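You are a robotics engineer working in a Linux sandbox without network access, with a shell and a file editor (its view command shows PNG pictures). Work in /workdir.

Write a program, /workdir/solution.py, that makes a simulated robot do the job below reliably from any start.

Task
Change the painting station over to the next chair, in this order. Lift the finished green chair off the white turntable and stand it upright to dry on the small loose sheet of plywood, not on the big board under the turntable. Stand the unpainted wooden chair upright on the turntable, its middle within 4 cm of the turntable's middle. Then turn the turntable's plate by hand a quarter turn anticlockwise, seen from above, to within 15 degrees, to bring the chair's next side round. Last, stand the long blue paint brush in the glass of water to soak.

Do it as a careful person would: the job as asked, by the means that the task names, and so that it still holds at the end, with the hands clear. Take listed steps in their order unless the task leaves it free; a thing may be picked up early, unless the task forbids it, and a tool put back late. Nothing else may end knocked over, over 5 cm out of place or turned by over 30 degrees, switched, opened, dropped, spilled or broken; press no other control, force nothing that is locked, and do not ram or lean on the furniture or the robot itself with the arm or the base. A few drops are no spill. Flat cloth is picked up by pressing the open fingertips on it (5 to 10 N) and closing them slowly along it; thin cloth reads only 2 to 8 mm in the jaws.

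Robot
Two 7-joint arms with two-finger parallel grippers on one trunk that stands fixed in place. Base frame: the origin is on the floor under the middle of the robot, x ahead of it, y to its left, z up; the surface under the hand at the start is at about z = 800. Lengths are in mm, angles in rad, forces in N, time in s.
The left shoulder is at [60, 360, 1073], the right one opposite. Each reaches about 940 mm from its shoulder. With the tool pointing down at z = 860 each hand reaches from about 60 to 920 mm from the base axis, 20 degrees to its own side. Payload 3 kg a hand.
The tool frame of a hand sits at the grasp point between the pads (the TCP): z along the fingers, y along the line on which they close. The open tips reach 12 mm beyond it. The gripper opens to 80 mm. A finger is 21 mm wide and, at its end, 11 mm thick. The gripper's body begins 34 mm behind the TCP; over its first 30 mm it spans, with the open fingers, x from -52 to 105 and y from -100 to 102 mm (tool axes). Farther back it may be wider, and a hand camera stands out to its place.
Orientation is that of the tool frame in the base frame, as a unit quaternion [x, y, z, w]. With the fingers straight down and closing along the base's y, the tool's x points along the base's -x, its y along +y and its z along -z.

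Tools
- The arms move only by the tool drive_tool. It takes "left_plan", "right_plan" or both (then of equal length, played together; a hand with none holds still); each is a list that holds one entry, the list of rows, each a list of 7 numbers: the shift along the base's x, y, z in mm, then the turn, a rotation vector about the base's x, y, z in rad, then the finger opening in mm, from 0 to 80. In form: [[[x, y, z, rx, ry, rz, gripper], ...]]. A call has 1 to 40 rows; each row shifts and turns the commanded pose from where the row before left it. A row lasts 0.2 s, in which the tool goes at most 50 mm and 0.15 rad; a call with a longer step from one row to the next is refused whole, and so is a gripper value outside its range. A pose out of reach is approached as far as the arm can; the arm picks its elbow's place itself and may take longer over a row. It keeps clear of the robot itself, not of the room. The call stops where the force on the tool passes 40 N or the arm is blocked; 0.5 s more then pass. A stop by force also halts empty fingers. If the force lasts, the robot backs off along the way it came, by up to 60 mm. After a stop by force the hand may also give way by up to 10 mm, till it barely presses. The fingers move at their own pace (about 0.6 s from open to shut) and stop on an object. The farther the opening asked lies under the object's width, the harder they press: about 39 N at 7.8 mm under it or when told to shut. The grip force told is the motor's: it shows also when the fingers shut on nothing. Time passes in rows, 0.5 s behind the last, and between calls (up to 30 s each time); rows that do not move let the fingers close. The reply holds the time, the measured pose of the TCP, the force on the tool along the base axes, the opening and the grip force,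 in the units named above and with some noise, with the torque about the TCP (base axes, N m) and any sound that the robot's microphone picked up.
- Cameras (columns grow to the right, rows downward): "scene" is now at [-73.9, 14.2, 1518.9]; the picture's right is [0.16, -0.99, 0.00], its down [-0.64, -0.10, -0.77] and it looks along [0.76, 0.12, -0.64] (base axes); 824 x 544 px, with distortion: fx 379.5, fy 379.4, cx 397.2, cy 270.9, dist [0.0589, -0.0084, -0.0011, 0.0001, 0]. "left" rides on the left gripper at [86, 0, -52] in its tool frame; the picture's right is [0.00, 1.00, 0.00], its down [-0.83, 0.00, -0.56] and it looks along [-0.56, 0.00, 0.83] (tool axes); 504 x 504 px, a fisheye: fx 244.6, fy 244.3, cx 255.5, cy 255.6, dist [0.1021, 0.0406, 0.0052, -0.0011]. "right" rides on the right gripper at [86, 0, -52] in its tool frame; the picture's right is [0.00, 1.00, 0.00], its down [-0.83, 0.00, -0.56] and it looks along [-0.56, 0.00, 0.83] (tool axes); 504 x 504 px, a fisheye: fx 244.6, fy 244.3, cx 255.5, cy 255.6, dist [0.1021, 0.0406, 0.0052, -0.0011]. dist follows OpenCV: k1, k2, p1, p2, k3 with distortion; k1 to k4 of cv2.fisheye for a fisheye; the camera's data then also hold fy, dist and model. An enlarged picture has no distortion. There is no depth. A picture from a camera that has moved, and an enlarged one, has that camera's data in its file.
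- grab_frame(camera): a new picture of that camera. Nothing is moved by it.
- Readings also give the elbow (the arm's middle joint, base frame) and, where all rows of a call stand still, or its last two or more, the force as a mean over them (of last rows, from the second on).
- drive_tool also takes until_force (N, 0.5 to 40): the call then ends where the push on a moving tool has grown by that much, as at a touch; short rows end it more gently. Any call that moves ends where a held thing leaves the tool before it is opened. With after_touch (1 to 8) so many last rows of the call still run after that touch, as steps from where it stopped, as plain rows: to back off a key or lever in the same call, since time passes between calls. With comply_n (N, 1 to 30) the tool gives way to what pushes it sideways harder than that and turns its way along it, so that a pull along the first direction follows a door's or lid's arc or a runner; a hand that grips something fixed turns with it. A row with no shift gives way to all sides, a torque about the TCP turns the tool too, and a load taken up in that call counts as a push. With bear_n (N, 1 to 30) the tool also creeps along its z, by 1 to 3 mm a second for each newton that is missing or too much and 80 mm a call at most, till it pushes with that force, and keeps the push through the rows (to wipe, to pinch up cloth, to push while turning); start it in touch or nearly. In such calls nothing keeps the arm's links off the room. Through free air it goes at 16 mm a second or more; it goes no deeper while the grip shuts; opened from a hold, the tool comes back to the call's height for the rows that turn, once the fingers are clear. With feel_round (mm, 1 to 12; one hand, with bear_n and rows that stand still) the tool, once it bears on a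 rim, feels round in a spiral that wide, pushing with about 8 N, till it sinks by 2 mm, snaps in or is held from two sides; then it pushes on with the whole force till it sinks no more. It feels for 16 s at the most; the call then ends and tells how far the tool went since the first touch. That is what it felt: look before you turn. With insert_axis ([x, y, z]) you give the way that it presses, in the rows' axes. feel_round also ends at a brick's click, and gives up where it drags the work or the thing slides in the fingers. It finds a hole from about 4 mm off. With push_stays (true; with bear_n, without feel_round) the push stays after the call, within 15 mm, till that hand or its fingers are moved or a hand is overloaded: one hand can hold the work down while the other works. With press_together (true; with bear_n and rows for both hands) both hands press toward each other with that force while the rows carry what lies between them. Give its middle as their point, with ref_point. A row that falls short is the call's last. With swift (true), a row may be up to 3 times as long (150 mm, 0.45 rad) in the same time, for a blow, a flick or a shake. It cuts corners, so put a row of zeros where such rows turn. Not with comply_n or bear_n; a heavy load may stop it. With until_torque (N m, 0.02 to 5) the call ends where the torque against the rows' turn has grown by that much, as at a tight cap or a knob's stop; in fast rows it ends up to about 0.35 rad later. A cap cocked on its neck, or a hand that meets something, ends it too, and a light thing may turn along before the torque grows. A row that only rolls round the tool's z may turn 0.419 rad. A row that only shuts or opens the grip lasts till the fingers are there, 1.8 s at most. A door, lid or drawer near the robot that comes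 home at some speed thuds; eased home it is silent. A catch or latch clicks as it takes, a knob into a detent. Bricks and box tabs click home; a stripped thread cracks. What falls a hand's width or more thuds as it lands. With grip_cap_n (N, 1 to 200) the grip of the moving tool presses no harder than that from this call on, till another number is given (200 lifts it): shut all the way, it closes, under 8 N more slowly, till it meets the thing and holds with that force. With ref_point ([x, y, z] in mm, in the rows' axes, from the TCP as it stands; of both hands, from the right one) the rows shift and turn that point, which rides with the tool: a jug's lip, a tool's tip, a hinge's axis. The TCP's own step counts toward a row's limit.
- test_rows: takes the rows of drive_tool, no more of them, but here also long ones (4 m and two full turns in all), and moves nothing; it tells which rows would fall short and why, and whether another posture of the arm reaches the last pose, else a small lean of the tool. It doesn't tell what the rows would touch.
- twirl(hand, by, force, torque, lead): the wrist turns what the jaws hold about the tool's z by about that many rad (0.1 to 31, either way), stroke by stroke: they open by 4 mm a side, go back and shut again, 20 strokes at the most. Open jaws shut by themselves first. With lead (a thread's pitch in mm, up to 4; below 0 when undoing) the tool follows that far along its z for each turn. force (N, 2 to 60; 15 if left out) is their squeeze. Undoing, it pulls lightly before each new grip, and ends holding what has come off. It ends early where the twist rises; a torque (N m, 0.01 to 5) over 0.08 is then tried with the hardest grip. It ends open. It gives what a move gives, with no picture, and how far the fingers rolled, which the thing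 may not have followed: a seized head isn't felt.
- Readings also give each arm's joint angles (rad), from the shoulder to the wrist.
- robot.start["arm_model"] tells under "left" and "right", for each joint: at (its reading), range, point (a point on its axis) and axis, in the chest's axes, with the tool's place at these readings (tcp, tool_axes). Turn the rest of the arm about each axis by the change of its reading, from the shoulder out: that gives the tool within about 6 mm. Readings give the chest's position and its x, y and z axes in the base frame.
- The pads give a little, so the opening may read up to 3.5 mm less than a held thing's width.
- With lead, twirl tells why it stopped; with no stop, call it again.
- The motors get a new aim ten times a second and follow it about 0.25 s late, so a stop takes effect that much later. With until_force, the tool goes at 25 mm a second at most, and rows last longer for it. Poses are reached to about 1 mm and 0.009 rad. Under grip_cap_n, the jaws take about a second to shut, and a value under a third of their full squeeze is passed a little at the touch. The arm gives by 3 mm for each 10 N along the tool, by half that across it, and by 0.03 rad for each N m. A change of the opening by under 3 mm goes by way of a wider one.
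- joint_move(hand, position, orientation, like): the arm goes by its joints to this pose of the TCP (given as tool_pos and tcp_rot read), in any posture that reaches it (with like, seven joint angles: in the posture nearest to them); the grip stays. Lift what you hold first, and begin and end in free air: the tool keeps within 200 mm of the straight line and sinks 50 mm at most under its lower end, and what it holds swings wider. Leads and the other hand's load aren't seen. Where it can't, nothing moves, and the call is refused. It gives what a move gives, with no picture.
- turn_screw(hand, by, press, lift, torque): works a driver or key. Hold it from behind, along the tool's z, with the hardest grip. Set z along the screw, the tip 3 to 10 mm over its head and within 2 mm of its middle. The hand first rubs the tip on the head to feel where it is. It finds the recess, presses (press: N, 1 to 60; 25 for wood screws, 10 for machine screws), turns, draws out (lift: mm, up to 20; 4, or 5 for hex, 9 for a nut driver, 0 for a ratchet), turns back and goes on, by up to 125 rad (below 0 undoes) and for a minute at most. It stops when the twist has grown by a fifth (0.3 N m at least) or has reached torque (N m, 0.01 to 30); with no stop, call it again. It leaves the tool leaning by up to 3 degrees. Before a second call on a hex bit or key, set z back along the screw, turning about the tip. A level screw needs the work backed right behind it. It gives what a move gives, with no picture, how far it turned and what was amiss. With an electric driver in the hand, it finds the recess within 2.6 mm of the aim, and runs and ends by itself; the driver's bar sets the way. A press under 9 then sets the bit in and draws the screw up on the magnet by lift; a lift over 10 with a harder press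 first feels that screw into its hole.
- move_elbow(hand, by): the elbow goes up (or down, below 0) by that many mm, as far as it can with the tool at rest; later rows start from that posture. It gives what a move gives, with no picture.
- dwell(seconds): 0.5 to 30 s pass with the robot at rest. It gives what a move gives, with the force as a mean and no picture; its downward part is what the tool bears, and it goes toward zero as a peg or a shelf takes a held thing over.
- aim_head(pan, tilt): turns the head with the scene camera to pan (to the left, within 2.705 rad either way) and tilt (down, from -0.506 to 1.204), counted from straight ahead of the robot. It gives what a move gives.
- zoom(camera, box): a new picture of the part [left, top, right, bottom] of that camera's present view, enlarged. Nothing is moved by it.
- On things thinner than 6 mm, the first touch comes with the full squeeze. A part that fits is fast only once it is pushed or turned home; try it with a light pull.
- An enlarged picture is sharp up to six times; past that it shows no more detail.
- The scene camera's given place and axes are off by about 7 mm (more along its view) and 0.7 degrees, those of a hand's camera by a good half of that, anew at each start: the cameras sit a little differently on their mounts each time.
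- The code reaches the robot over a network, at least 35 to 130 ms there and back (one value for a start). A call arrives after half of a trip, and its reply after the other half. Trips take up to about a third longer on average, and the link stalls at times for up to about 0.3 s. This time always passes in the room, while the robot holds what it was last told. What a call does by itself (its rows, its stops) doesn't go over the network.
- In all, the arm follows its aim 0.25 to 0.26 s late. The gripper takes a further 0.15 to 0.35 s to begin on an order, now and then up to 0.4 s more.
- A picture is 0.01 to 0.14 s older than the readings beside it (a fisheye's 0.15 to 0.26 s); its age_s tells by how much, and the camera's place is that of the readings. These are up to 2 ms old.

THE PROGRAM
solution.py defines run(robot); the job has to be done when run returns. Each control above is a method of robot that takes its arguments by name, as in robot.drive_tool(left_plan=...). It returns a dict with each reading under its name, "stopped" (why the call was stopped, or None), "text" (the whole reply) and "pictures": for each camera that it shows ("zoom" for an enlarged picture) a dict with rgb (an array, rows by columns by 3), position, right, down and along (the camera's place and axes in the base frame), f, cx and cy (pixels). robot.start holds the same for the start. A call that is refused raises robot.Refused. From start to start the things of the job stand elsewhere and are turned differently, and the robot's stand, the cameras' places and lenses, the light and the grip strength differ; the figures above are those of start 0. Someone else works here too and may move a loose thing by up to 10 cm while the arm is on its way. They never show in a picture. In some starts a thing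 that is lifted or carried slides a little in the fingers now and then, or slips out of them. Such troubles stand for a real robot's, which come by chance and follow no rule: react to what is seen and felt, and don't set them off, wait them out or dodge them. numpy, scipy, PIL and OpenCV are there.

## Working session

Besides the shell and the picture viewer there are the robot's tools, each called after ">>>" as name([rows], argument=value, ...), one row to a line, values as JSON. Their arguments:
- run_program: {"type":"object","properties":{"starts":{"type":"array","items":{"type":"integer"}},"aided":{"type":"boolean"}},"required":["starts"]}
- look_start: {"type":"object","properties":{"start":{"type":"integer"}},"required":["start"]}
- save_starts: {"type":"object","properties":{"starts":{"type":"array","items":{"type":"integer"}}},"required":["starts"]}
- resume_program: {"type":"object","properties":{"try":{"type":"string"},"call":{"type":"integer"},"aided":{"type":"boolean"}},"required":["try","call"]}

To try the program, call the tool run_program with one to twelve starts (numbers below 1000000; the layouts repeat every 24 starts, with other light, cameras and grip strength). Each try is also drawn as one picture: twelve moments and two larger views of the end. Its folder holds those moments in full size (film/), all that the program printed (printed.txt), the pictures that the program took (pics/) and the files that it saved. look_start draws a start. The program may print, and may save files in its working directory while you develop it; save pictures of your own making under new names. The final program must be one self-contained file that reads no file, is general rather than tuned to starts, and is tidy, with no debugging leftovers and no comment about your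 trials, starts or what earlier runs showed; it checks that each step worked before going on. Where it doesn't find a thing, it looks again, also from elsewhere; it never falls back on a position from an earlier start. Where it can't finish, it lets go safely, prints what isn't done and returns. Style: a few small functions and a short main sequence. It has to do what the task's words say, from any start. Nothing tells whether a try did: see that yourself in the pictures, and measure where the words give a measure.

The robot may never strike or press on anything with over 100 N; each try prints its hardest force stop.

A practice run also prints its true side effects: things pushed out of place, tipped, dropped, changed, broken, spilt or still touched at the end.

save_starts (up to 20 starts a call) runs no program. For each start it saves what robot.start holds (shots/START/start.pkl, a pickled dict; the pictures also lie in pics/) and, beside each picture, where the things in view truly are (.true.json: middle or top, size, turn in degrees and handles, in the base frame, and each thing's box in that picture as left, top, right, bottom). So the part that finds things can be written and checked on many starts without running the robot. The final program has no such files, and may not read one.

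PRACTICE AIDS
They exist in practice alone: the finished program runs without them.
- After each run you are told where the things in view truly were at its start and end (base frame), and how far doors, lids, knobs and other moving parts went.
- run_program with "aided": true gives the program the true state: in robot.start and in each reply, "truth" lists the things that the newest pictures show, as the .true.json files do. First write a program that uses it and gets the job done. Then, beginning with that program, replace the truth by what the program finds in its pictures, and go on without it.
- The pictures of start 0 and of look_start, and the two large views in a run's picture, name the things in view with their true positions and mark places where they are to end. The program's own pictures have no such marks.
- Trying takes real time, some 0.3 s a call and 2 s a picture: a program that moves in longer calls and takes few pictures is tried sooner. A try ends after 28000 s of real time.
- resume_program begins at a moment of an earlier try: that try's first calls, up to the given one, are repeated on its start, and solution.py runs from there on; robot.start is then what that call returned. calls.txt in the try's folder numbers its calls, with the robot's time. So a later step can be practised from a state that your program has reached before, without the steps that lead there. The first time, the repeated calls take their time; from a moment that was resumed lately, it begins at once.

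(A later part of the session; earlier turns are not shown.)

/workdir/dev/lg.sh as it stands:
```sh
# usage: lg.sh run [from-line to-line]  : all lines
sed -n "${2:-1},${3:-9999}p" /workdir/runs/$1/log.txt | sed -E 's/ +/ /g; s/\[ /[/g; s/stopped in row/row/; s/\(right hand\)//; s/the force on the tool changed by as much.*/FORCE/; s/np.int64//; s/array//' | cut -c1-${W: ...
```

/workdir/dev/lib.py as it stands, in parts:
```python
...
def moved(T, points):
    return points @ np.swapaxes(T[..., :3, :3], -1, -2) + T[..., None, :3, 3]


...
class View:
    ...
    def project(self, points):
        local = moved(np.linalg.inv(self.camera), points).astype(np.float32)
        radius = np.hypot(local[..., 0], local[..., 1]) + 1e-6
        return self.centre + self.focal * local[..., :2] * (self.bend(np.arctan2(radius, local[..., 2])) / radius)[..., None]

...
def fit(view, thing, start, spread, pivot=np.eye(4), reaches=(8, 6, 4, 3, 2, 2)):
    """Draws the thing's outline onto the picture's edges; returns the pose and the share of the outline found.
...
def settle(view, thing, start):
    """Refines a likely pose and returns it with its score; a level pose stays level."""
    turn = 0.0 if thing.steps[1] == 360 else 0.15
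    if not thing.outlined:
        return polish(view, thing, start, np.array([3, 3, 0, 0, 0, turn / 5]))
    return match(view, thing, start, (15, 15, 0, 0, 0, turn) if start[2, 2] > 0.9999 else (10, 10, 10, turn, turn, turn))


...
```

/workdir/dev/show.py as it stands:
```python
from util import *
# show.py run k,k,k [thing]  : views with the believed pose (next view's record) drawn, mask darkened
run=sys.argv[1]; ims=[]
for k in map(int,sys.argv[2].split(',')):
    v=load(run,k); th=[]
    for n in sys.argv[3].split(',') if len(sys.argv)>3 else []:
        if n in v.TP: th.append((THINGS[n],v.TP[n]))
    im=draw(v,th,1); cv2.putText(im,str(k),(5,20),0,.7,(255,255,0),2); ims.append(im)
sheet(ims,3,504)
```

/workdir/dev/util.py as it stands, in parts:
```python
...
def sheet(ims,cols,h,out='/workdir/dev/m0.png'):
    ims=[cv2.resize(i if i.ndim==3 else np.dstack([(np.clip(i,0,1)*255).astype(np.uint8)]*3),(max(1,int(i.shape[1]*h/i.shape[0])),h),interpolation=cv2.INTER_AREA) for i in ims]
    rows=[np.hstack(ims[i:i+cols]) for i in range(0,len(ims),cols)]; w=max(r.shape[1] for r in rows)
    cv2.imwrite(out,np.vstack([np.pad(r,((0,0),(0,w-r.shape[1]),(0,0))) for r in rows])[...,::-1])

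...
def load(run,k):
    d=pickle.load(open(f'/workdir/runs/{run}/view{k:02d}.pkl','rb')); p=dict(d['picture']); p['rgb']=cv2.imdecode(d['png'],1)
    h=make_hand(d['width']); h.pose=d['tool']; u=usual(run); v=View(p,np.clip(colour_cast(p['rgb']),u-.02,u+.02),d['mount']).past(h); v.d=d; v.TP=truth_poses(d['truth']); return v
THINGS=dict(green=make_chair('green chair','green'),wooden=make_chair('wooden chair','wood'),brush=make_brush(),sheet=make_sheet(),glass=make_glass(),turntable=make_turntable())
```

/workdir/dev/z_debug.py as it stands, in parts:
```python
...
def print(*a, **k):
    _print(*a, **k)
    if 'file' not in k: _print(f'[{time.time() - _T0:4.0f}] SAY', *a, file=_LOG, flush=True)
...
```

```bash
cd /workdir; n=$(grep -n "SAY Done: turn" runs/010_start29/log.txt | cut -d: -f1); sh dev/lg.sh 010_start29 $n | grep -v "joint r\|track \(green\|wooden\|plyw\)" | cut -c1-170 | head -120
```

```text
[519] SAY Done: turn the plate a quarter turn
[520] PLAN brush to glass None
[522] PLAN brush to wall ((41), 6, ([35., 0., 9.]), 'z', [0.0, 0.0, -1.0])
[544] #85 VIEW 14 q [-0.24, -0.65, -0.02, 2.65, -0.01, 1.14, 0.66]
[545] track glass True 1.10 [498.9 -244. 800. ] yaw 0.0 tilt 0.0 TRUE [502.0, -245.0, 846.0] yaw -108.0 tilt 0
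[545] track brush True 0.88 [414.1 -476. 803.6] yaw 127.3 tilt 0.0 TRUE [416.0, -476.0, 805.0] yaw 127.0 tilt 0
[549] #86 drive r t 236.3 [391. -447.8 883.1] F [0.4 -0.9 -0.2] w 34.0 
[554] #88 VIEW 15 q [-0.24, -0.22, -0.02, 2.91, -0.01, 0.45, 0.67]
[555] track brush True 0.92 [415.9 -476.4 803.6] yaw 126.4 tilt 0.0 TRUE [416.0, -476.0, 805.0] yaw 127.0 tilt 0
[561] #89 drive r t 241.7 [397.2 -447.7 825.9] F [-0.8 -0.1 0.6] w 34.0 {'until_force': 3.5} 
[566] #90 drive r t 245.1 [396.3 -447.6 812. ] F [-0.7 0.6 1.9] w 34.0 {'until_force': 2.5} row 15 : the force on the tool passed its limit at 40 N (the readings are from
[567] #91 drive r t 245.9 [396. -447.7 813.1] F [0.5 -0.2 -1.1] w 34.0 
[571] #92 drive r t 248.1 [396. -447.8 813.1] F [0.1 0.5 -0.9] w 8.1 
[571] pick ok
[576] #93 drive r t 250.6 [395.9 -447.6 883.1] F [0. -0.6 0.7] w 8.1 
[586] #94 drive r t 255.6 [466.6 -399.4 883.6] F [-0.2 1.4 -0.8] w 8.1 
[591] #96 VIEW 16 q [0.0, -0.04, -0.1, 2.7, -0.02, 0.48, -0.88]
[593] #97 drive r t 257.8 [466.7 -398.4 883.5] F [0.2 0.2 -0.1] w 8.1 
[598] #98 drive r t 260.6 [466.8 -398.7 841. ] F [0.5 0.9 -0.5] w 8.1 {'until_force': 3.0} 
[607] #99 drive r t 266.0 [467.1 -397.8 813.1] F [0.3 -0.1 -0.2] w 8.1 {'until_force': 2.0} row 24 : FORCE
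[611] #100 drive r t 268.2 [466.9 -398.7 813. ] F [-0.1 0.2 -0.7] w 34.0 
[614] #101 drive r t 270.2 [466.9 -399.6 883.1] F [-0.4 0.2 0. ] w 34.0 
[617] #102 drive r t 272.1 [466.6 -400.1 1082.6] F [-0.2 -0.3 -0.1] w 34.0 
[618] put ok
[620] #103 drive r t 274.3 [466.8 -399.3 1082.6] F [-0.5 0.2 -0.5] w 80.0 
[626] #106 VIEW 17 q [-0.01, -0.34, 0.01, 2.37, -0.13, 1.18, -0.99]
[627] search brush 150 0.90 [493.7 -375.1 803.6] yaw -134.3 tilt 0.0 TRUE [491.0, -374.0, 805.0] yaw -135.0 tilt 0
[627] track glass True 1.05 [501.9 -248. 800. ] yaw 0.0 tilt 0.0 TRUE [502.0, -245.0, 846.0] yaw -108.0 tilt 0
[628] PLAN brush to glass None
[630] PLAN brush to wall ((31), 6, ([5., 0., 9.]), 'z', [0.0, 0.0, -1.0])
[640] #109 VIEW 18 q [-0.03, -0.36, -0.01, 2.42, -0.01, 1.08, -0.84]
[640] track glass True 1.06 [501.5 -247.7 800. ] yaw 0.0 tilt 0.0 TRUE [502.0, -245.0, 846.0] yaw -108.0 tilt 0
[640] track brush True 0.91 [493. -374.9 803.6] yaw -134.5 tilt 0.0 TRUE [491.0, -374.0, 805.0] yaw -135.0 tilt 0
[646] #110 drive r t 286.0 [489.7 -378.1 883.3] F [-0.2 0.3 0.4] w 33.5 
[650] #112 VIEW 19 q [-0.02, 0.01, -0.02, 2.63, -0.0, 0.5, -0.83]
[650] track brush True 0.96 [492.3 -374. 803.6] yaw -134.5 tilt 0.0 TRUE [491.0, -374.0, 805.0] yaw -135.0 tilt 0
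[657] #113 drive r t 291.3 [488.1 -378.1 826.3] F [-0.2 0.9 -0.5] w 33.5 {'until_force': 3.5} 
[663] #114 drive r t 294.8 [487.9 -378.4 812.2] F [0.7 0.3 -0.3] w 33.5 {'until_force': 2.5} row 15 : FORCE
[664] #115 drive r t 295.6 [488. -378.4 813.2] F [-0.3 0.3 0. ] w 33.5 
[668] #116 drive r t 297.8 [488.8 -378.9 813.2] F [0.1 -0.3 -0.7] w 7.2 
[668] pick ok
[675] #117 drive r t 300.2 [488. -377.5 883.3] F [0.4 -1.4 -0.5] w 7.2 
[677] #118 drive r t 301.0 [488.8 -379.6 883.3] F [0.4 0.6 -0.8] w 7.2 
[683] #120 VIEW 20 q [-0.04, 0.01, -0.01, 2.64, 0.01, 0.48, -0.85]
[685] #121 drive r t 303.2 [488.7 -379.6 883.4] F [-0.4 -0.3 0.3] w 7.2 
[692] #122 drive r t 306.0 [489.1 -379.7 841.6] F [-0.1 0. 0.5] w 7.2 {'until_force': 3.0} 
[705] #123 drive r t 311.7 [488.7 -379.5 813.3] F [0.1 -0.4 -0.2] w 7.2 {'until_force': 2.0} row 26 : FORCE
[708] #124 drive r t 313.9 [488.7 -379.5 813.3] F [0.6 0.5 -0.2] w 34.1 
[713] #125 drive r t 315.9 [487.6 -380.1 882.7] F [-0.5 -1.2 0.5] w 34.1 
[717] #126 drive r t 317.9 [487.4 -380.3 1081.8] F [0.1 0. -0.4] w 34.1 
[717] put ok
[720] #127 drive r t 320.2 [487.5 -380.2 1081.8] F [-0.2 0.2 0.2] w 79.7 
[726] #130 VIEW 21 q [-0.01, -0.34, 0.02, 2.38, -0.13, 1.18, -0.99]
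[727] search brush 150 0.89 [495.6 -376.9 803.6] yaw -133.6 tilt 0.0 TRUE [493.0, -376.0, 805.0] yaw -134.0 tilt 0
[727] track glass True 1.09 [502.4 -247.7 800. ] yaw 0.0 tilt 0.0 TRUE [502.0, -245.0, 846.0] yaw -108.0 tilt 0
[728] PLAN brush to glass None
[731] PLAN brush to wall ((31), 6, ([5., 0., 9.]), 'z', [0.0, 0.0, -1.0])
[740] #133 VIEW 22 q [-0.03, -0.36, -0.01, 2.42, -0.01, 1.08, -0.86]
[741] track glass True 1.05 [501.6 -247.8 800. ] yaw 0.0 tilt 0.0 TRUE [502.0, -245.0, 846.0] yaw -108.0 tilt 0
[741] track brush True 0.91 [494. -377.4 803.6] yaw -133.3 tilt 0.0 TRUE [493.0, -376.0, 805.0] yaw -134.0 tilt 0
[747] #134 drive r t 332.7 [490.3 -381.6 883.4] F [0.3 0.3 0.1] w 33.6 
[752] #136 VIEW 23 q [-0.03, 0.01, -0.02, 2.63, 0.0, 0.5, -0.86]
[752] track brush True 0.96 [493.5 -376.2 803.6] yaw -133.8 tilt 0.0 TRUE [493.0, -376.0, 805.0] yaw -134.0 tilt 0
[759] #137 drive r t 338.1 [491.2 -379.9 825.7] F [0.4 0.1 0.4] w 33.6 {'until_force': 3.5} 
[764] #138 drive r t 341.4 [489.3 -379.6 812.2] F [0.5 -0.5 -0.1] w 33.6 {'until_force': 2.5} row 14 : FORCE
[765] #139 drive r t 342.2 [489.6 -379.7 813. ] F [1.3 0. 0.2] w 33.6 
[770] #140 drive r t 344.3 [489.5 -379.6 813.1] F [0. 0. 0.] w 7.3 
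[770] pick ok
[775] #141 drive r t 346.9 [488.9 -379.8 883.9] F [0.4 -0.4 0.1] w 7.3 
[777] #142 drive r t 347.6 [487.9 -377.9 882.6] F [0.1 -0.2 0. ] w 7.3 
[782] #144 VIEW 24 q [-0.02, 0.01, -0.02, 2.64, -0.0, 0.49, -0.83]
[784] #145 drive r t 349.8 [487.9 -378. 882.6] F [0.4 0.5 -0.1] w 7.3 
[790] #146 drive r t 352.6 [488. -377.8 840.9] F [0.1 0.1 0. ] w 7.3 {'until_force': 3.0} 
[802] #147 drive r t 358.1 [487.7 -377.8 812.9] F [0.5 -0.3 0.1] w 7.3 {'until_force': 2.0} row 25 : FORCE
[807] #148 drive r t 360.3 [487.7 -377.8 812.9] F [-0.4 -0.6 -0.7] w 34.1 
[810] #149 drive r t 362.3 [487.7 -377.8 882.9] F [-0.5 0.8 -0.1] w 34.1 
[814] #150 drive r t 364.3 [487.9 -377.7 1083.3] F [0.5 -0.1 -0.4] w 34.1 
[814] put ok
[817] #151 drive r t 366.8 [487.8 -377.6 1082.8] F [0.6 0. 0.9] w 80.0 
[823] #154 VIEW 25 q [0.0, -0.34, 0.0, 2.37, -0.14, 1.18, -0.98]
[823] search brush 150 0.90 [493.7 -375.7 803.6] yaw -134.3 tilt 0.0 TRUE [491.0, -375.0, 805.0] yaw -135.0 tilt 0
[824] track glass True 1.07 [502.2 -247.9 800. ] yaw 0.0 tilt 0.0 TRUE [502.0, -245.0, 846.0] yaw -108.0 tilt 0
[825] PLAN brush to glass None
[827] PLAN brush to wall ((41), 6, ([35., 0., 9.]), 'z', [0.0, 0.0, -1.0])
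[837] #157 VIEW 26 q [-0.09, -0.42, -0.01, 2.48, -0.0, 1.09, -0.89]
[837] track glass True 1.06 [501.5 -247.9 800. ] yaw 0.0 tilt 0.0 TRUE [502.0, -245.0, 846.0] yaw -108.0 tilt 0
[838] track brush True 0.88 [493.4 -374.8 803.6] yaw -134.4 tilt 0.0 TRUE [491.0, -375.0, 805.0] yaw -135.0 tilt 0
[843] #158 drive r t 379.3 [469.7 -398.7 881.5] F [0.8 0. -0.2] w 34.1 
[847] #160 VIEW 27 q [-0.08, -0.03, -0.02, 2.7, -0.0, 0.48, -0.89]
[847] track brush True 0.94 [493. -373.3 803.6] yaw -134.5 tilt 0.0 TRUE [491.0, -375.0, 805.0] yaw -135.0 tilt 0
[854] #161 drive r t 384.6 [468.3 -399.6 827.1] F [-1.2 -0.9 -0.6] w 34.1 {'until_force': 3.5} 
[859] #162 drive r t 388.3 [468.6 -398.5 812.1] F [-0.1 -0.1 0.1] w 34.1 {'until_force': 2.5} row 16 : FORCE
[860] #163 drive r t 389.1 [468.7 -398.5 812.1] F [-0.7 0. -0.7] w 34.1 
[865] #164 drive r t 391.3 [468.8 -398.3 813. ] F [0.2 0.5 0.5] w 7.8 
[865] pick ok
[870] #165 drive r t 393.6 [469.3 -398.1 882.3] F [-0.2 -0.3 0.1] w 7.8 
[872] #166 drive r t 394.3 [467.4 -399.7 882.8] F [0.6 -0.1 0.6] w 7.8 
[878] #168 VIEW 28 q [-0.08, -0.04, -0.02, 2.7, -0.0, 0.49, -0.88]
[880] #169 drive r t 396.5 [467.4 -399.6 882.8] F [0. -0.2 -1. ] w 7.8 
[886] #170 drive r t 399.3 [467.1 -399.9 841.2] F [-0.3 -0.4 -0.3] w 7.8 {'until_force': 3.0} 
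[897] #171 drive r t 405.0 [467.6 -399.4 813.2] F [0.3 -0.2 -0.2] w 7.8 {'until_force': 2.0} row 26 : FORCE
[901] #172 drive r t 407.1 [467.6 -399.4 813.2] F [0.2 0.1 0.4] w 34.0 
[904] #173 drive r t 409.1 [467.3 -399.4 883.4] F [0. 0.3 -0.1] w 34.0 
[907] #174 drive r t 411.1 [467.8 -399.3 1081.6] F [0.5 -0.5 -0.2] w 34.0 
[907] put ok
[910] #175 drive r t 413.5 [467.7 -399.2 1081.6] F [0.1 -0.7 0.8] w 79.5 
[917] #178 VIEW 29 q [-0.03, -0.34, 0.03, 2.38, -0.12, 1.18, -1.0]
[918] search brush 150 0.90 [492.3 -378.1 803.6] yaw -134.1 tilt 0.0 TRUE [490.0, -377.0, 805.0] yaw -134.0 tilt 0
[918] track glass True 1.06 [502.1 -247.8 800. ] yaw 0.0 tilt 0.0 TRUE [502.0, -245.0, 846.0] yaw -108.0 tilt 0
[919] PLAN brush to glass None
[921] PLAN brush to wall ((51), 6, ([60., 0., 9.]), 'z', [0.0, 0.0, -1.0])
[930] #181 VIEW 30 q [-0.13, -0.48, -0.02, 2.52, -0.01, 1.09, -0.94]
[931] track glass True 0.98 [501.4 -248.3 800. ] yaw 0.0 tilt 0.0 TRUE [502.0, -245.0, 846.0] yaw -108.0 tilt 0
[931] track brush True 0.87 [494.4 -375.4 803.6] yaw -133.6 tilt 0.0 TRUE [490.0, -377.0, 805.0] yaw -134.0 tilt 0
[936] #182 drive r t 427.3 [453.3 -419.1 882.7] F [-0.5 0.7 -0.2] w 33.8 
[940] #184 VIEW 31 q [-0.11, -0.07, -0.04, 2.73, 0.0, 0.48, -0.96]
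[940] track brush True 0.92 [492.2 -375.5 803.6] yaw -134.1 tilt 0.0 TRUE [490.0, -377.0, 805.0] yaw -134.0 tilt 0
[946] #185 drive r t 432.7 [450.2 -418.6 826.7] F [-0.5 0.3 1.3] w 33.8 {'until_force': 3.5} 
[951] #186 drive r t 436.3 [450.7 -418.8 812. ] F [-0.4 -0.6 0.6] w 33.8 {'until_force': 2.5} row 15 : FORCE
[952] #187 drive r t 437.1 [450.8 -418.8 813. ] F [-0.1 -0.4 -0.5] w 33.8 
```

```bash
cd /workdir; n=$(grep -n "SAY Done: turn" runs/010_start42/log.txt | cut -d: -f1); sh dev/lg.sh 010_start42 $n | grep -v "joint r\|track \(green\|wooden\|plyw\)" | cut -c1-170 | head -28;  grep -n "40" runs/010_start37/log.txt | grep -i "passed\|over\|force" | cut -c1-250 | head
```

```text
[569] SAY Done: turn the plate a quarter turn
[570] PLAN brush to glass ((18), 6, ([-55.1, 0. , 12.6]), 'z', [-0.47, -0.17, -0.87])
[583] #92 VIEW 16 q [0.12, -0.55, 0.03, 2.53, -0.1, 1.67, -0.2]
[584] track brush True 0.81 [348.9 -335.1 803.6] yaw 20.3 tilt 0.0 TRUE [351.0, -333.0, 805.0] yaw 20.0 tilt 0
[588] #93 drive r t 253.5 [330.1 -343.3 875.8] F [-0.4 -0.5 0.1] w 34.5 
[593] #95 VIEW 17 q [0.1, -0.13, 0.03, 2.78, -0.13, 1.02, -0.13]
[599] track brush False 0.59 [348.9 -335.1 803.6] yaw 20.3 tilt 0.0 TRUE [351.0, -333.0, 805.0] yaw 20.0 tilt 0
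[599] pick RAISED Failed('the brush is not where it was')
[599] SAY Trying again: the brush is not where it was
[607] #96 drive r t 261.1 [327.8 -341.5 1087.3] F [-0.3 0. -0.2] w 34.5 
[611] #97 drive r t 263.6 [327.8 -341.3 1087.2] F [0.2 -0.1 -0.6] w 79.6 
[618] #100 VIEW 18 q [-0.02, -0.71, 0.09, 2.64, 0.07, 1.35, 0.03]
[618] search brush 150 0.87 [345. -335.3 803.6] yaw 20.0 tilt 0.0 TRUE [351.0, -333.0, 805.0] yaw 20.0 tilt 0
[619] track glass True 0.85 [458. -66.6 800. ] yaw 0.0 tilt 0.0 TRUE [459.0, -66.0, 846.0] yaw -70.0 tilt 0
[621] PLAN brush to glass ((18), 6, ([-55.1, 0. , 12.6]), 'z', [-0.47, -0.17, -0.87])
[630] #103 VIEW 19 q [0.12, -0.55, 0.03, 2.53, -0.09, 1.68, -0.2]
[631] track brush True 0.83 [348.2 -336.2 803.6] yaw 20.2 tilt 0.0 TRUE [351.0, -333.0, 805.0] yaw 20.0 tilt 0
[635] #104 drive r t 275.4 [329.4 -343.1 875.2] F [0.1 0.1 0. ] w 33.7 
[641] #106 VIEW 20 q [0.1, -0.13, 0.02, 2.78, -0.13, 1.01, -0.13]
[645] track brush False 0.58 [348.2 -336.2 803.6] yaw 20.2 tilt 0.0 TRUE [351.0, -333.0, 805.0] yaw 20.0 tilt 0
[645] pick RAISED Failed('the brush is not where it was')
[645] SAY Trying again: the brush is not where it was
[653] #107 drive r t 283.2 [327.6 -344.2 1086.3] F [0.2 -0.2 0.2] w 33.7 
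[657] #108 drive r t 285.8 [327.8 -344.2 1086.2] F [0.2 0.3 0. ] w 79.6 
[664] #111 VIEW 21 q [-0.02, -0.71, 0.09, 2.64, 0.07, 1.35, 0.02]
[665] search brush 150 0.87 [348.1 -334.4 803.6] yaw 20.0 tilt 0.0 TRUE [351.0, -333.0, 805.0] yaw 20.0 tilt 0
[666] track glass True 1.02 [458. -66.3 800. ] yaw 0.0 tilt 0.0 TRUE [459.0, -66.0, 846.0] yaw -70.0 tilt 0
[669] PLAN brush to glass ((18), 6, ([-55.1, 0. , 12.6]), 'z', [-0.47, -0.17, -0.87])
185:[ 840]   #147 drive r t 383.3 [ 410.6 -112.2  812.1] F [-0.2 -0.6  0.4] w 34.0 {'until_force': 2.5} stopped in row 14 (right hand): the force on the tool passed its limit at 40 N (the readings are from after th 
194:[ 900]   #155 drive r t 408.1 [ 488.2 -305.6  981.3] F [0.2 0.7 0. ] w 5.5 {'until_force': 3.0}  
```

```bash
cd /workdir; sed -n 185p runs/010_start37/log.txt | cut -c100-400; grep -h "passed its limit" runs/010_start37/calls.txt | head -2 | cut -c1-600; for r in 24 33 37; do n=$(grep -n "SAY Trying again: the green" runs/010_start$r/log.txt | cut -d: -f1); sh dev/lg.sh 010_start$r 1 $((n+8)) | grep "green\|VIEW" | cut -c1-150; echo; done; cd dev; python3 show.py 010_start42 16,17,18 brush
```

```text
 stopped in row 14 (right hand): the force on the tool passed its limit at 40 N (the readings are from after th 
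[6] #2 VIEW 0 q [-0.09, -0.54, -0.04, 2.31, -0.02, 1.38, -0.12]
[29] #8 VIEW 1 q [0.01, 0.13, 0.09, 1.89, -0.04, 0.98, 0.11]
[42] search green chair inf 0.92 [948.8 -307.4 965. ] yaw 131.4 tilt 0.0 TRUE [951.0, -306.0, 965.0] yaw 132.0 tilt 0
[71] #11 VIEW 2 q [-0.11, 0.09, 0.07, 1.82, 0.19, 1.79, -0.66]
[134] #14 VIEW 3 q [0.51, 0.06, 0.33, 1.97, 0.13, 1.08, -1.31]
[198] #18 VIEW 4 q [-0.1, -0.42, 0.06, 2.5, 0.03, 0.93, -0.06]
[218] search green chair inf 0.87 [948.1 -308. 965. ] yaw 131.8 tilt 0.0 TRUE [951.0, -306.0, 965.0] yaw 132.0 tilt 0
[242] #21 VIEW 5 q [0.53, -0.32, 0.18, 2.26, -0.08, 1.77, 0.77]
[271] PLAN green chair to plywood sheet ((24), 67, ([0., 29., 63.]), 'z', [0.38, 0.33, -0.87])
[290] #25 VIEW 6 q [-0.09, 0.85, 0.06, 0.87, 0.36, 1.07, -0.9]
[291] track green chair True 0.86 [951.2 -307.2 965. ] yaw 131.1 tilt 0.0 TRUE [951.0, -306.0, 965.0] yaw 132.0 tilt 0
[298] #28 VIEW 7 q [-0.06, 0.87, 0.03, 1.04, 0.43, 0.87, -0.98]
[298] track green chair True 0.86 [951.2 -306.8 965. ] yaw 130.9 tilt 0.0 TRUE [951.0, -306.0, 965.0] yaw 132.0 tilt 0
[331] #34 VIEW 8 q [0.6, 0.77, 0.46, 1.48, 0.25, 0.74, -1.34]
[333] hold green chair shift 5.7 [439.6 318.1 950.9] yaw -150.5 tilt 2.0 TRUE [437.0, 320.0, 950.0] yaw -149.0 tilt 3 assumed [437.6 318.2 953.1] yaw 
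[364] #43 VIEW 9 q [0.89, 0.7, 0.15, 0.88, 0.03, 1.5, -1.09]
[376] search green chair 150 0.78 [460. 282.1 894. ] yaw -152.2 tilt 0.0 TRUE [457.0, 281.0, 894.0] yaw -151.0 tilt 0
[398] #48 VIEW 10 q [1.11, 0.59, 0.04, 1.06, -0.14, 1.44, 1.16]
[399] search green chair 150 0.79 [457.5 279. 894. ] yaw -150.5 tilt 0.0 TRUE [457.0, 281.0, 894.0] yaw -151.0 tilt 0
[402] PLAN green chair to plywood sheet ((12), 8, ([28. , -38.8, 153. ]), 'z', [0.3, -0.0, -0.95])
[421] #54 VIEW 11 q [1.14, 0.54, 0.04, 1.29, -0.33, 1.21, -2.4]
[424] track green chair True 0.77 [458.9 282.8 894. ] yaw -151.5 tilt 0.0 TRUE [457.0, 281.0, 894.0] yaw -151.0 tilt 0
[435] #57 VIEW 12 q [1.13, 0.6, 0.04, 1.35, -0.35, 1.1, -2.35]
[435] track green chair True 0.92 [459. 282.6 894. ] yaw -150.8 tilt 0.0 TRUE [457.0, 281.0, 894.0] yaw -151.0 tilt 0
[458] #63 VIEW 13 q [1.13, 0.72, 0.08, 1.17, -0.36, 1.16, -2.36]
[463] hold green chair shift 39.3 [425.5 303.8 940.8] yaw -152.7 tilt 10.4 TRUE [422.0, 301.0, 931.0] yaw -152.0 tilt 9 assumed [439.4 313.9 954.6] ya
[487] #67 VIEW 14 q [1.19, 0.63, -0.0, 1.34, -0.47, 0.96, -2.27]
[489] hold green chair shift 15.3 [439.1 313.9 939. ] yaw -150.4 tilt 1.3 TRUE [437.0, 313.0, 944.0] yaw -150.0 tilt 1 assumed [438.6 315.3 953.7] yaw
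[526] #77 VIEW 15 q [1.05, 0.05, 0.02, 2.11, -0.25, 0.4, -1.78]
[536] search green chair 150 0.79 [423.5 364.8 893.7] yaw -162.0 tilt 38.8 TRUE [438.0, 316.0, 894.0] yaw -150.0 tilt 0
[538] PLAN green chair to plywood sheet ((4), 8, ([28. , -38.8, 153. ]), 'z', [-0.11, 0.48, -0.87])
[556] #80 VIEW 16 q [0.84, 0.44, 0.24, 1.51, 0.33, 0.83, -2.61]
[558] track green chair True 0.75 [439.6 318.2 894. ] yaw -151.4 tilt 0.0 TRUE [438.0, 316.0, 894.0] yaw -150.0 tilt 0
[558] pick RAISED Failed('the green chair is not where it was')
[558] SAY Trying again: the green chair is not where it was
[566] #83 VIEW 17 q [0.77, 0.14, 0.18, 1.96, 0.46, 0.55, -2.96]
[578] search green chair 150 0.72 [419.7 365.3 829. ] yaw -32.6 tilt 91.7 TRUE [438.0, 316.0, 894.0] yaw -150.0 tilt 0
[600] #88 VIEW 18 q [0.4, -0.45, 0.85, 2.46, -0.54, 0.39, -0.72]
[602] search green chair 150 0.84 [443.7 319. 894. ] yaw -150.1 tilt 0.0 TRUE [438.0, 316.0, 894.0] yaw -150.0 tilt 0

[8] #2 VIEW 0 q [0.08, -1.0, -0.07, 2.59, -0.06, 1.55, 0.04]
[34] #9 VIEW 1 q [0.12, 0.14, -0.02, 1.88, -0.01, 0.99, 0.09]
[54] search green chair inf 0.93 [811.8 -338.9 965. ] yaw 92.0 tilt 0.0 TRUE [813.0, -338.0, 965.0] yaw 93.0 tilt 0
[88] #12 VIEW 2 q [-0.0, 0.09, -0.04, 1.82, 0.2, 1.79, -0.67]
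[150] #15 VIEW 3 q [0.62, 0.06, 0.22, 1.97, 0.13, 1.08, -1.3]
[211] #19 VIEW 4 q [-0.07, -0.41, 0.03, 2.49, 0.02, 0.93, -0.05]
[229] search green chair inf 0.91 [811.6 -338.6 965. ] yaw 92.2 tilt 0.0 TRUE [813.0, -338.0, 965.0] yaw 93.0 tilt 0
[235] PLAN green chair to plywood sheet ((23), 67, ([0. , -39.3, 149.8]), 'z', [0.36, 0.01, -0.93])
[265] #25 VIEW 5 q [0.0, 0.49, 0.03, 1.43, -0.01, 0.86, -3.14]
[267] track green chair True 0.57 [810.8 -338.6 965. ] yaw 92.6 tilt 0.0 TRUE [813.0, -338.0, 965.0] yaw 93.0 tilt 0
[273] #28 VIEW 6 q [0.0, 0.48, 0.03, 1.45, -0.01, 0.84, -3.15]
[274] track green chair False 0.52 [810.8 -338.6 965. ] yaw 92.6 tilt 0.0 TRUE [813.0, -338.0, 965.0] yaw 93.0 tilt 0
[274] pick RAISED Failed('the green chair is not where it was')
[274] SAY Trying again: the green chair is not where it was
[284] #31 VIEW 7 q [0.38, 0.37, -0.08, 1.47, -0.58, 1.14, -2.71]
[285] search green chair 150 0.84 [810.8 -337.7 965. ] yaw 93.7 tilt 0.0 TRUE [813.0, -338.0, 965.0] yaw 93.0 tilt 0
[287] PLAN green chair to plywood sheet ((15), 67, ([0. , -38.9, 149.9]), 'z', [0.1, 0.01, -0.99])
[297] #34 VIEW 8 q [0.0, 0.81, 0.06, 0.8, -0.04, 1.42, -3.16]

[7] #2 VIEW 0 q [-0.21, -0.52, -0.0, 2.44, -0.0, 1.22, -0.21]
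[30] #8 VIEW 1 q [-0.06, 0.13, 0.08, 1.9, -0.01, 0.99, 0.02]
[44] search green chair inf 0.86 [978.1 -338.2 965. ] yaw 121.7 tilt 0.0 TRUE [977.0, -339.0, 965.0] yaw 122.0 tilt 0
[77] #11 VIEW 2 q [-0.17, 0.1, 0.05, 1.8, 0.14, 1.82, -0.74]
[138] #14 VIEW 3 q [0.63, -0.06, 0.15, 2.11, 0.16, 1.06, -1.39]
[183] PLAN green chair to plywood sheet ((45), 67, ([0., 29., 63.]), 'z', [0.74, 0.45, -0.5])
[217] #21 VIEW 4 q [-0.21, 0.66, 0.2, 1.34, 1.09, 0.5, 1.67]
[217] track green chair True 0.78 [976.8 -341.6 965. ] yaw 121.2 tilt 0.0 TRUE [977.0, -339.0, 965.0] yaw 122.0 tilt 0
[225] #24 VIEW 5 q [-0.27, 0.82, 0.3, 1.35, 1.27, 0.4, 1.37]
[225] track green chair True 0.83 [976.4 -341.3 965. ] yaw 121.0 tilt 0.0 TRUE [977.0, -339.0, 965.0] yaw 122.0 tilt 0
[260] #30 VIEW 6 q [0.3, 0.78, 0.67, 1.63, 0.59, 1.22, 1.03]
[265] hold green chair shift 3.5 [338.2 226.1 957.7] yaw -115.3 tilt 1.0 TRUE [338.0, 227.0, 957.0] yaw -115.0 tilt 0 assumed [339.7 226.5 957.4] yaw 
[302] #40 VIEW 7 q [0.51, 0.54, 0.19, 1.36, 0.68, 1.6, 1.11]
[314] search green chair 150 0.82 [299.8 249.2 897.5] yaw -108.9 tilt 39.6 TRUE [344.0, 230.0, 894.0] yaw -115.0 tilt 0
[316] PLAN green chair to plywood sheet ((5), 8, ([28. , -38.8, 153. ]), 'z', [-0.48, 0.16, -0.86])
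[339] #45 VIEW 8 q [0.88, 0.32, 0.1, 1.58, 0.49, 1.42, -0.39]
[340] track green chair True 0.70 [343.3 229.4 894. ] yaw -115.1 tilt 0.0 TRUE [344.0, 230.0, 894.0] yaw -115.0 tilt 0
[340] pick RAISED Failed('the green chair is not where it was')
[340] SAY Trying again: the green chair is not where it was
[349] #48 VIEW 9 q [0.97, 0.04, 0.12, 1.87, 0.06, 1.11, -0.5]
[358] search green chair 150 0.81 [342.9 230.4 893.1] yaw -114.8 tilt 3.8 TRUE [344.0, 230.0, 894.0] yaw -115.0 tilt 0
[359] SAY Done: stand the green chair on the plywood sheet
```

View /workdir/dev/m0.png

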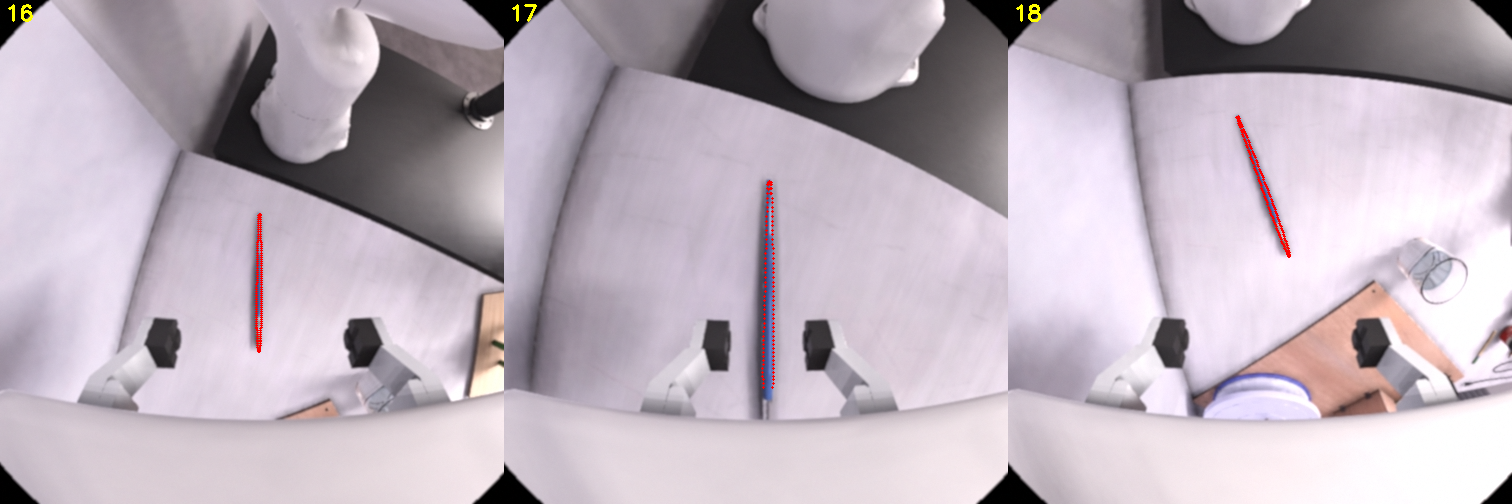

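```bash
cd /workdir/dev; cat > t30.py <<'E'
from util import *
ims=[]
for spec in sys.argv[2].split(','):
    r,k=spec.split('/'); v=load(r if 'start' in r else '010_start'+r,int(k)); th=THINGS[sys.argv[1]]; true=v.TP[sys.argv[1]]
    at,s=settle(v,th,true); c=v.project(moved(true,th.corners)); a=np.maximum(c.min(0)-15,0).astype(int); b=(c.max(0)+15).astype(int)
    cut=lambda im,f=1: im[a[1]*f:b[1]*f,a[0]*f:b[0]*f]
    im=cut(cv2.resize(v.picture['rgb'],None,fx=3,fy=3,interpolation=cv2.INTER_CUBIC),3).copy(); cv2.putText(im,f'{spec} {s:.2f}',(3,18),0,.6,(255,0,0),2)
    print(spec,round(s,2),fit(v,th,at,(1,1,0,0,0,.01))[1])
    ims+=[im,cut(v.maps[th.probes[0][1]])]
sheet(ims,6,330)
E
python3 t30.py green 24/15,24/17,37/7,33/5,33/6,24/9
```

```text
24/15 0.73 0.7354085445404053
24/17 0.69 0.728313148021698
37/7 0.75 0.7743186354637146
33/5 0.6 0.7421793937683105
33/6 0.57 0.6746648550033569
24/9 0.77 0.7741731405258179
```

View /workdir/dev/m0.png

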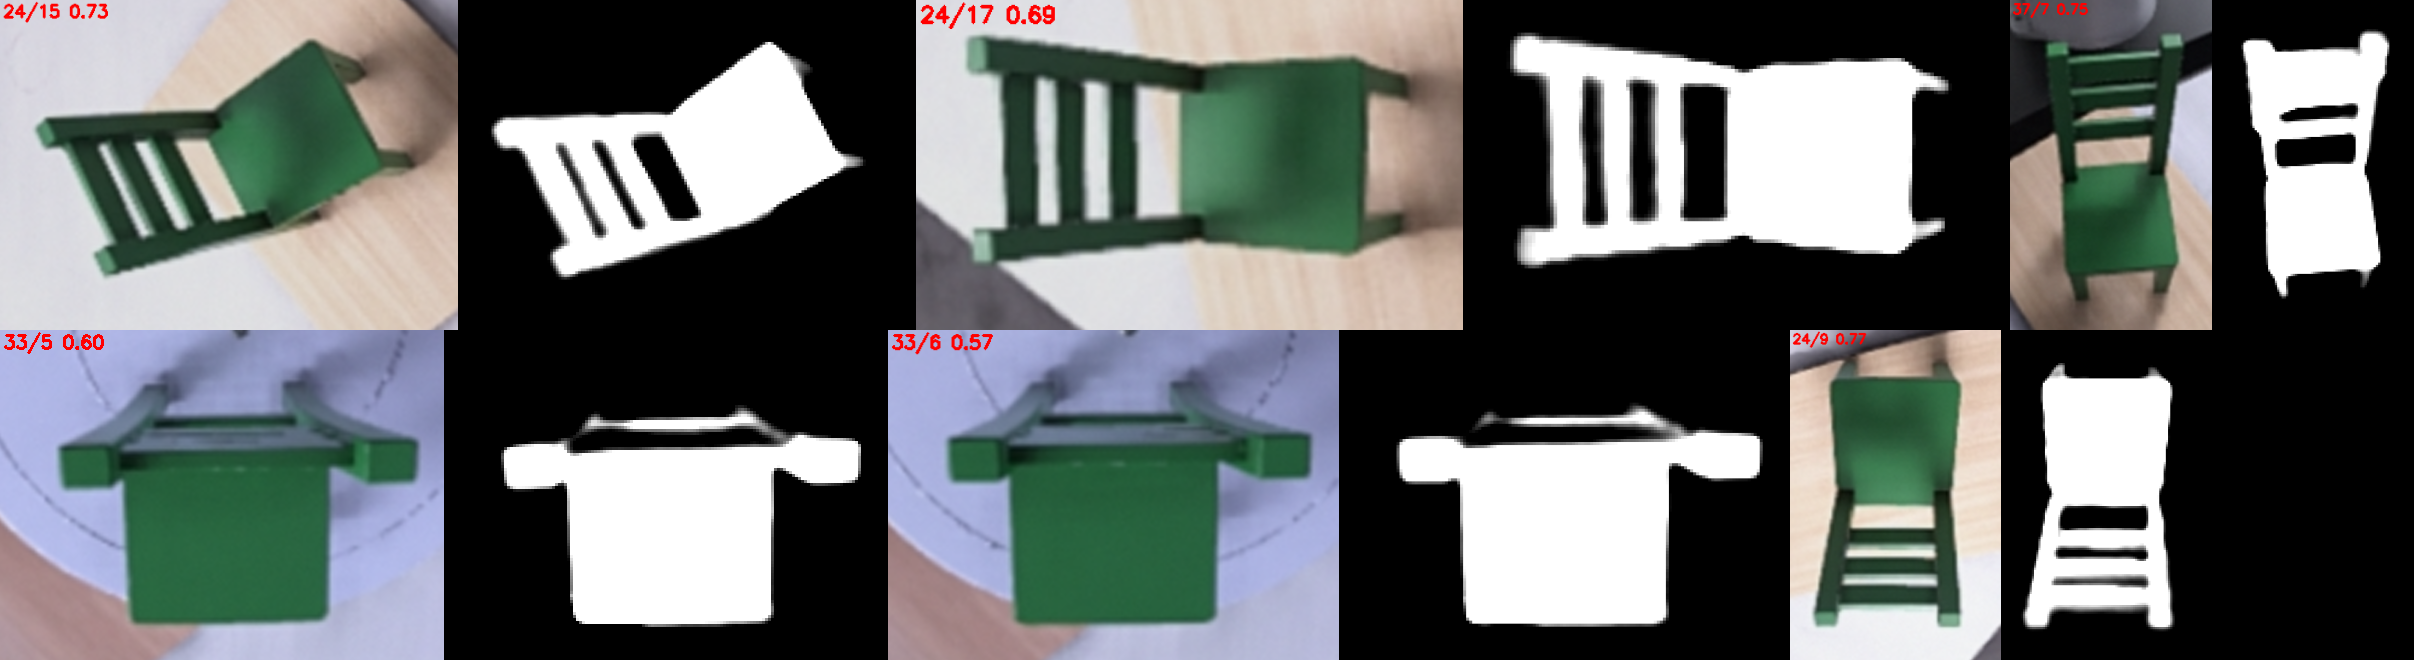

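```bash
cd /workdir; sh dev/lg.sh 010_start24 | sed -n '/VIEW 7 /,/VIEW 9 /p' | cut -c1-160; sh dev/lg.sh 010_start30 | grep -v "joint r\|track \(glass\|brush\|plyw\|turnt\)" | sed -n '/Done: stand the green/,$p' | cut -c1-170 | head -48; cd dev; python3 - <<'E'
import cv2,numpy as np,glob
from util import *
ims=[load('010_start24',k).picture['rgb'] for k in (8,9)]+[load('010_start30',k).picture['rgb'] for k in (15,)]
sheet(ims,3,504)
E
```

```text
[298] #28 VIEW 7 q [-0.06, 0.87, 0.03, 1.04, 0.43, 0.87, -0.98]
[298] track green chair True 0.86 [951.2 -306.8 965. ] yaw 130.9 tilt 0.0 TRUE [951.0, -306.0, 965.0] yaw 132.0 tilt 0
[303] #29 drive r t 100.3 [929.1 -325.7 942.7] F [-0.1 -0.2 -0.5] w 80.0 {'until_force': 3} 
[307] #30 drive r t 102.5 [929.2 -325.8 942.7] F [0.2 0.7 -0.1] w 69.2 
[307] pick ok
[311] #31 drive r t 104.3 [928.6 -326.8 973.4] F [-1.2 -0.7 -0.7] w 69.2 
[326] #32 drive r t 111.4 [451.9 292.9 931.1] F [0.3 0. -0.6] w 69.1 
[331] #34 VIEW 8 q [0.6, 0.77, 0.46, 1.48, 0.25, 0.74, -1.34]
[333] hold green chair shift 5.7 [439.6 318.1 950.9] yaw -150.5 tilt 2.0 TRUE [437.0, 320.0, 950.0] yaw -149.0 tilt 3 assumed [437.6 318.2 953.1] yaw -150.3 til
[334] track plywood sheet True 0.64 [441.4 310.3 800. ] yaw -136.0 tilt 0.0 TRUE [440.0, 307.0, 804.0] yaw -136.0 tilt 0
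[340] #35 drive r t 116.6 [450.4 290.1 930. ] F [0.2 -0.2 -0.9] w 69.1 
[346] #36 drive r t 119.4 [451.2 291.1 887.8] F [0.6 0.4 -1.1] w 69.1 {'until_force': 3.0} 
[350] #37 drive r t 120.9 [451.2 291.3 885.4] F [0.1 0.8 -0.1] w 67.9 {'until_force': 2.0} row 4 : FORCE
[353] #38 drive r t 123.1 [450.1 291.2 885.2] F [0. -0.1 0.6] w 80.1 
[355] #39 drive r t 125.2 [469. 257.9 945.5] F [0.1 -0.1 -0.7] w 80.1 
[357] #40 drive r t 127.0 [468.4 259. 1097.1] F [0.1 0.2 -0.6] w 80.1 
[357] put ok
[361] #41 joint r t 129.1 [464.2 274. 1142.1] F [-0.2 -0.4 -0.1] w 80.1 
[364] #43 VIEW 9 q [0.89, 0.7, 0.15, 0.88, 0.03, 1.5, -1.09]
[497] SAY Done: stand the green chair on the plywood sheet
[498] PLAN wooden chair to turntable ((63), 67, ([0. , -40.3, 149.7]), 'z', [-0.3, -0.94, -0.16])
[513] #82 VIEW 15 q [0.41, 0.65, -0.11, 1.34, -1.08, 2.03, -1.01]
[516] #83 drive r t 228.8 [678. -362.2 960.3] F [0.6 -0.1 0.2] w 79.9 
[520] #85 VIEW 16 q [0.38, 0.86, -0.09, 1.36, -0.99, 1.91, -0.8]
[520] track wooden chair True 0.80 [675.6 -392.4 885. ] yaw -18.4 tilt 0.0 TRUE [673.0, -392.0, 885.0] yaw -16.0 tilt 0
[526] #86 drive r t 234.8 [663.8 -431.5 949.6] F [0.3 0. 0.2] w 79.9 {'until_force': 3} 
[530] #87 drive r t 237.1 [663.8 -431.2 949.7] F [-1.2 0.7 -0.1] w 66.8 
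[530] pick ok
[535] #88 drive r t 239.6 [663.6 -431.3 1005.2] F [-0.7 0.4 0. ] w 0.0 row 8 : the held thing left the tool; the commanded pose is now the measured one 
[535] put RAISED Failed('the hand was stopped: row 8 : the held thing left the tool; the commanded pose is now the measured one')
[535] SAY Trying again: the hand was stopped: row 8 : the held thing left the tool; the commanded pose is now the measured one
[539] #89 drive r t 241.1 [662.7 -431.2 1116.4] F [-0.6 0.4 -0.4] w 0.0 
[541] #90 drive r t 243.7 [662.7 -431. 1116.5] F [-0.8 -0.2 0. ] w 80.1 
[549] #93 VIEW 17 q [0.44, 0.4, -0.01, 1.47, -0.74, 1.67, -1.05]
[552] search wooden chair 150 0.80 [675.4 -408.1 885. ] yaw -21.8 tilt 0.0 TRUE [672.0, -408.0, 885.0] yaw -20.0 tilt 0
[556] PLAN wooden chair to turntable ((43), 67, ([0. , -40.1, 149.7]), 'z', [-0.29, -0.72, -0.63])
[568] #96 VIEW 18 q [0.24, 0.5, -0.07, 1.42, -0.7, 1.74, -0.96]
[568] track wooden chair True 0.80 [675.6 -407.1 885. ] yaw -21.7 tilt 0.0 TRUE [672.0, -408.0, 885.0] yaw -20.0 tilt 0
[571] #97 drive r t 258.1 [680.1 -395.2 993.2] F [0. 0.6 0.5] w 80.1 
[575] #99 VIEW 19 q [0.22, 0.58, -0.07, 1.53, -0.7, 1.58, -0.85]
[575] track wooden chair True 0.81 [675. -407.6 885. ] yaw -22.0 tilt 0.0 TRUE [672.0, -408.0, 885.0] yaw -20.0 tilt 0
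[582] #100 drive r t 264.0 [661. -445.5 950.3] F [-0.1 -0.2 0.2] w 80.1 {'until_force': 3} 
[586] #101 drive r t 266.3 [661.1 -445.5 950.4] F [0.5 0.4 -0.1] w 66.9 
[586] pick ok
[594] #102 drive r t 269.8 [660.5 -445.2 1047.1] F [0.7 0.2 0. ] w 0.0 row 12 : the held thing left the tool; the commanded pose is now the measured one 
[594] put RAISED Failed('the hand was stopped: row 12 : the held thing left the tool; the commanded pose is now the measured one')
[594] SAY Trying again: the hand was stopped: row 12 : the held thing left the tool; the commanded pose is now the measured one
[596] #103 drive r t 270.8 [661.3 -444.4 1088.5] F [0.9 0.1 -0.3] w 0.0 
[600] #104 drive r t 273.5 [661.1 -444.5 1088.6] F [0.5 -0.1 0.5] w 80.0 
[607] #107 VIEW 20 q [0.42, 0.38, -0.0, 1.51, -0.75, 1.65, -1.06]
[617] search wooden chair 150 0.88 [570.8 -363.6 838.6] yaw 41.5 tilt 89.7 TRUE [567.0, -366.0, 834.0] yaw -21.0 tilt 89
[618] PLAN wooden chair to turntable None
[619] PLAN wooden chair to wall None
[619] SAY Trying again: there is no way to take the wooden chair
[641] #110 VIEW 21 q [0.52, 0.24, 0.08, 1.77, -0.68, 1.68, -0.85]
[643] search wooden chair 150 0.91 [569.8 -363.6 836.9] yaw 44.9 tilt 89.2 TRUE [567.0, -366.0, 834.0] yaw -21.0 tilt 89
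[644] PLAN wooden chair to turntable None
[644] PLAN wooden chair to wall None
[644] SAY Trying again: there is no way to take the wooden chair
[654] #113 VIEW 22 q [0.52, 0.24, 0.08, 1.77, -0.68, 1.68, -0.84]
[656] search wooden chair 150 0.91 [569.7 -363.7 836.3] yaw 49.5 tilt 89.4 TRUE [567.0, -366.0, 834.0] yaw -21.0 tilt 89
[657] PLAN wooden chair to turntable None
[658] PLAN wooden chair to wall None
[658] SAY Trying again: there is no way to take the wooden chair
[668] #116 VIEW 23 q [0.52, 0.24, 0.08, 1.77, -0.68, 1.68, -0.84]
[669] search wooden chair 150 0.91 [569.7 -363.7 836.4] yaw 48.3 tilt 89.3 TRUE [567.0, -366.0, 834.0] yaw -21.0 tilt 89
[670] PLAN wooden chair to turntable None
```

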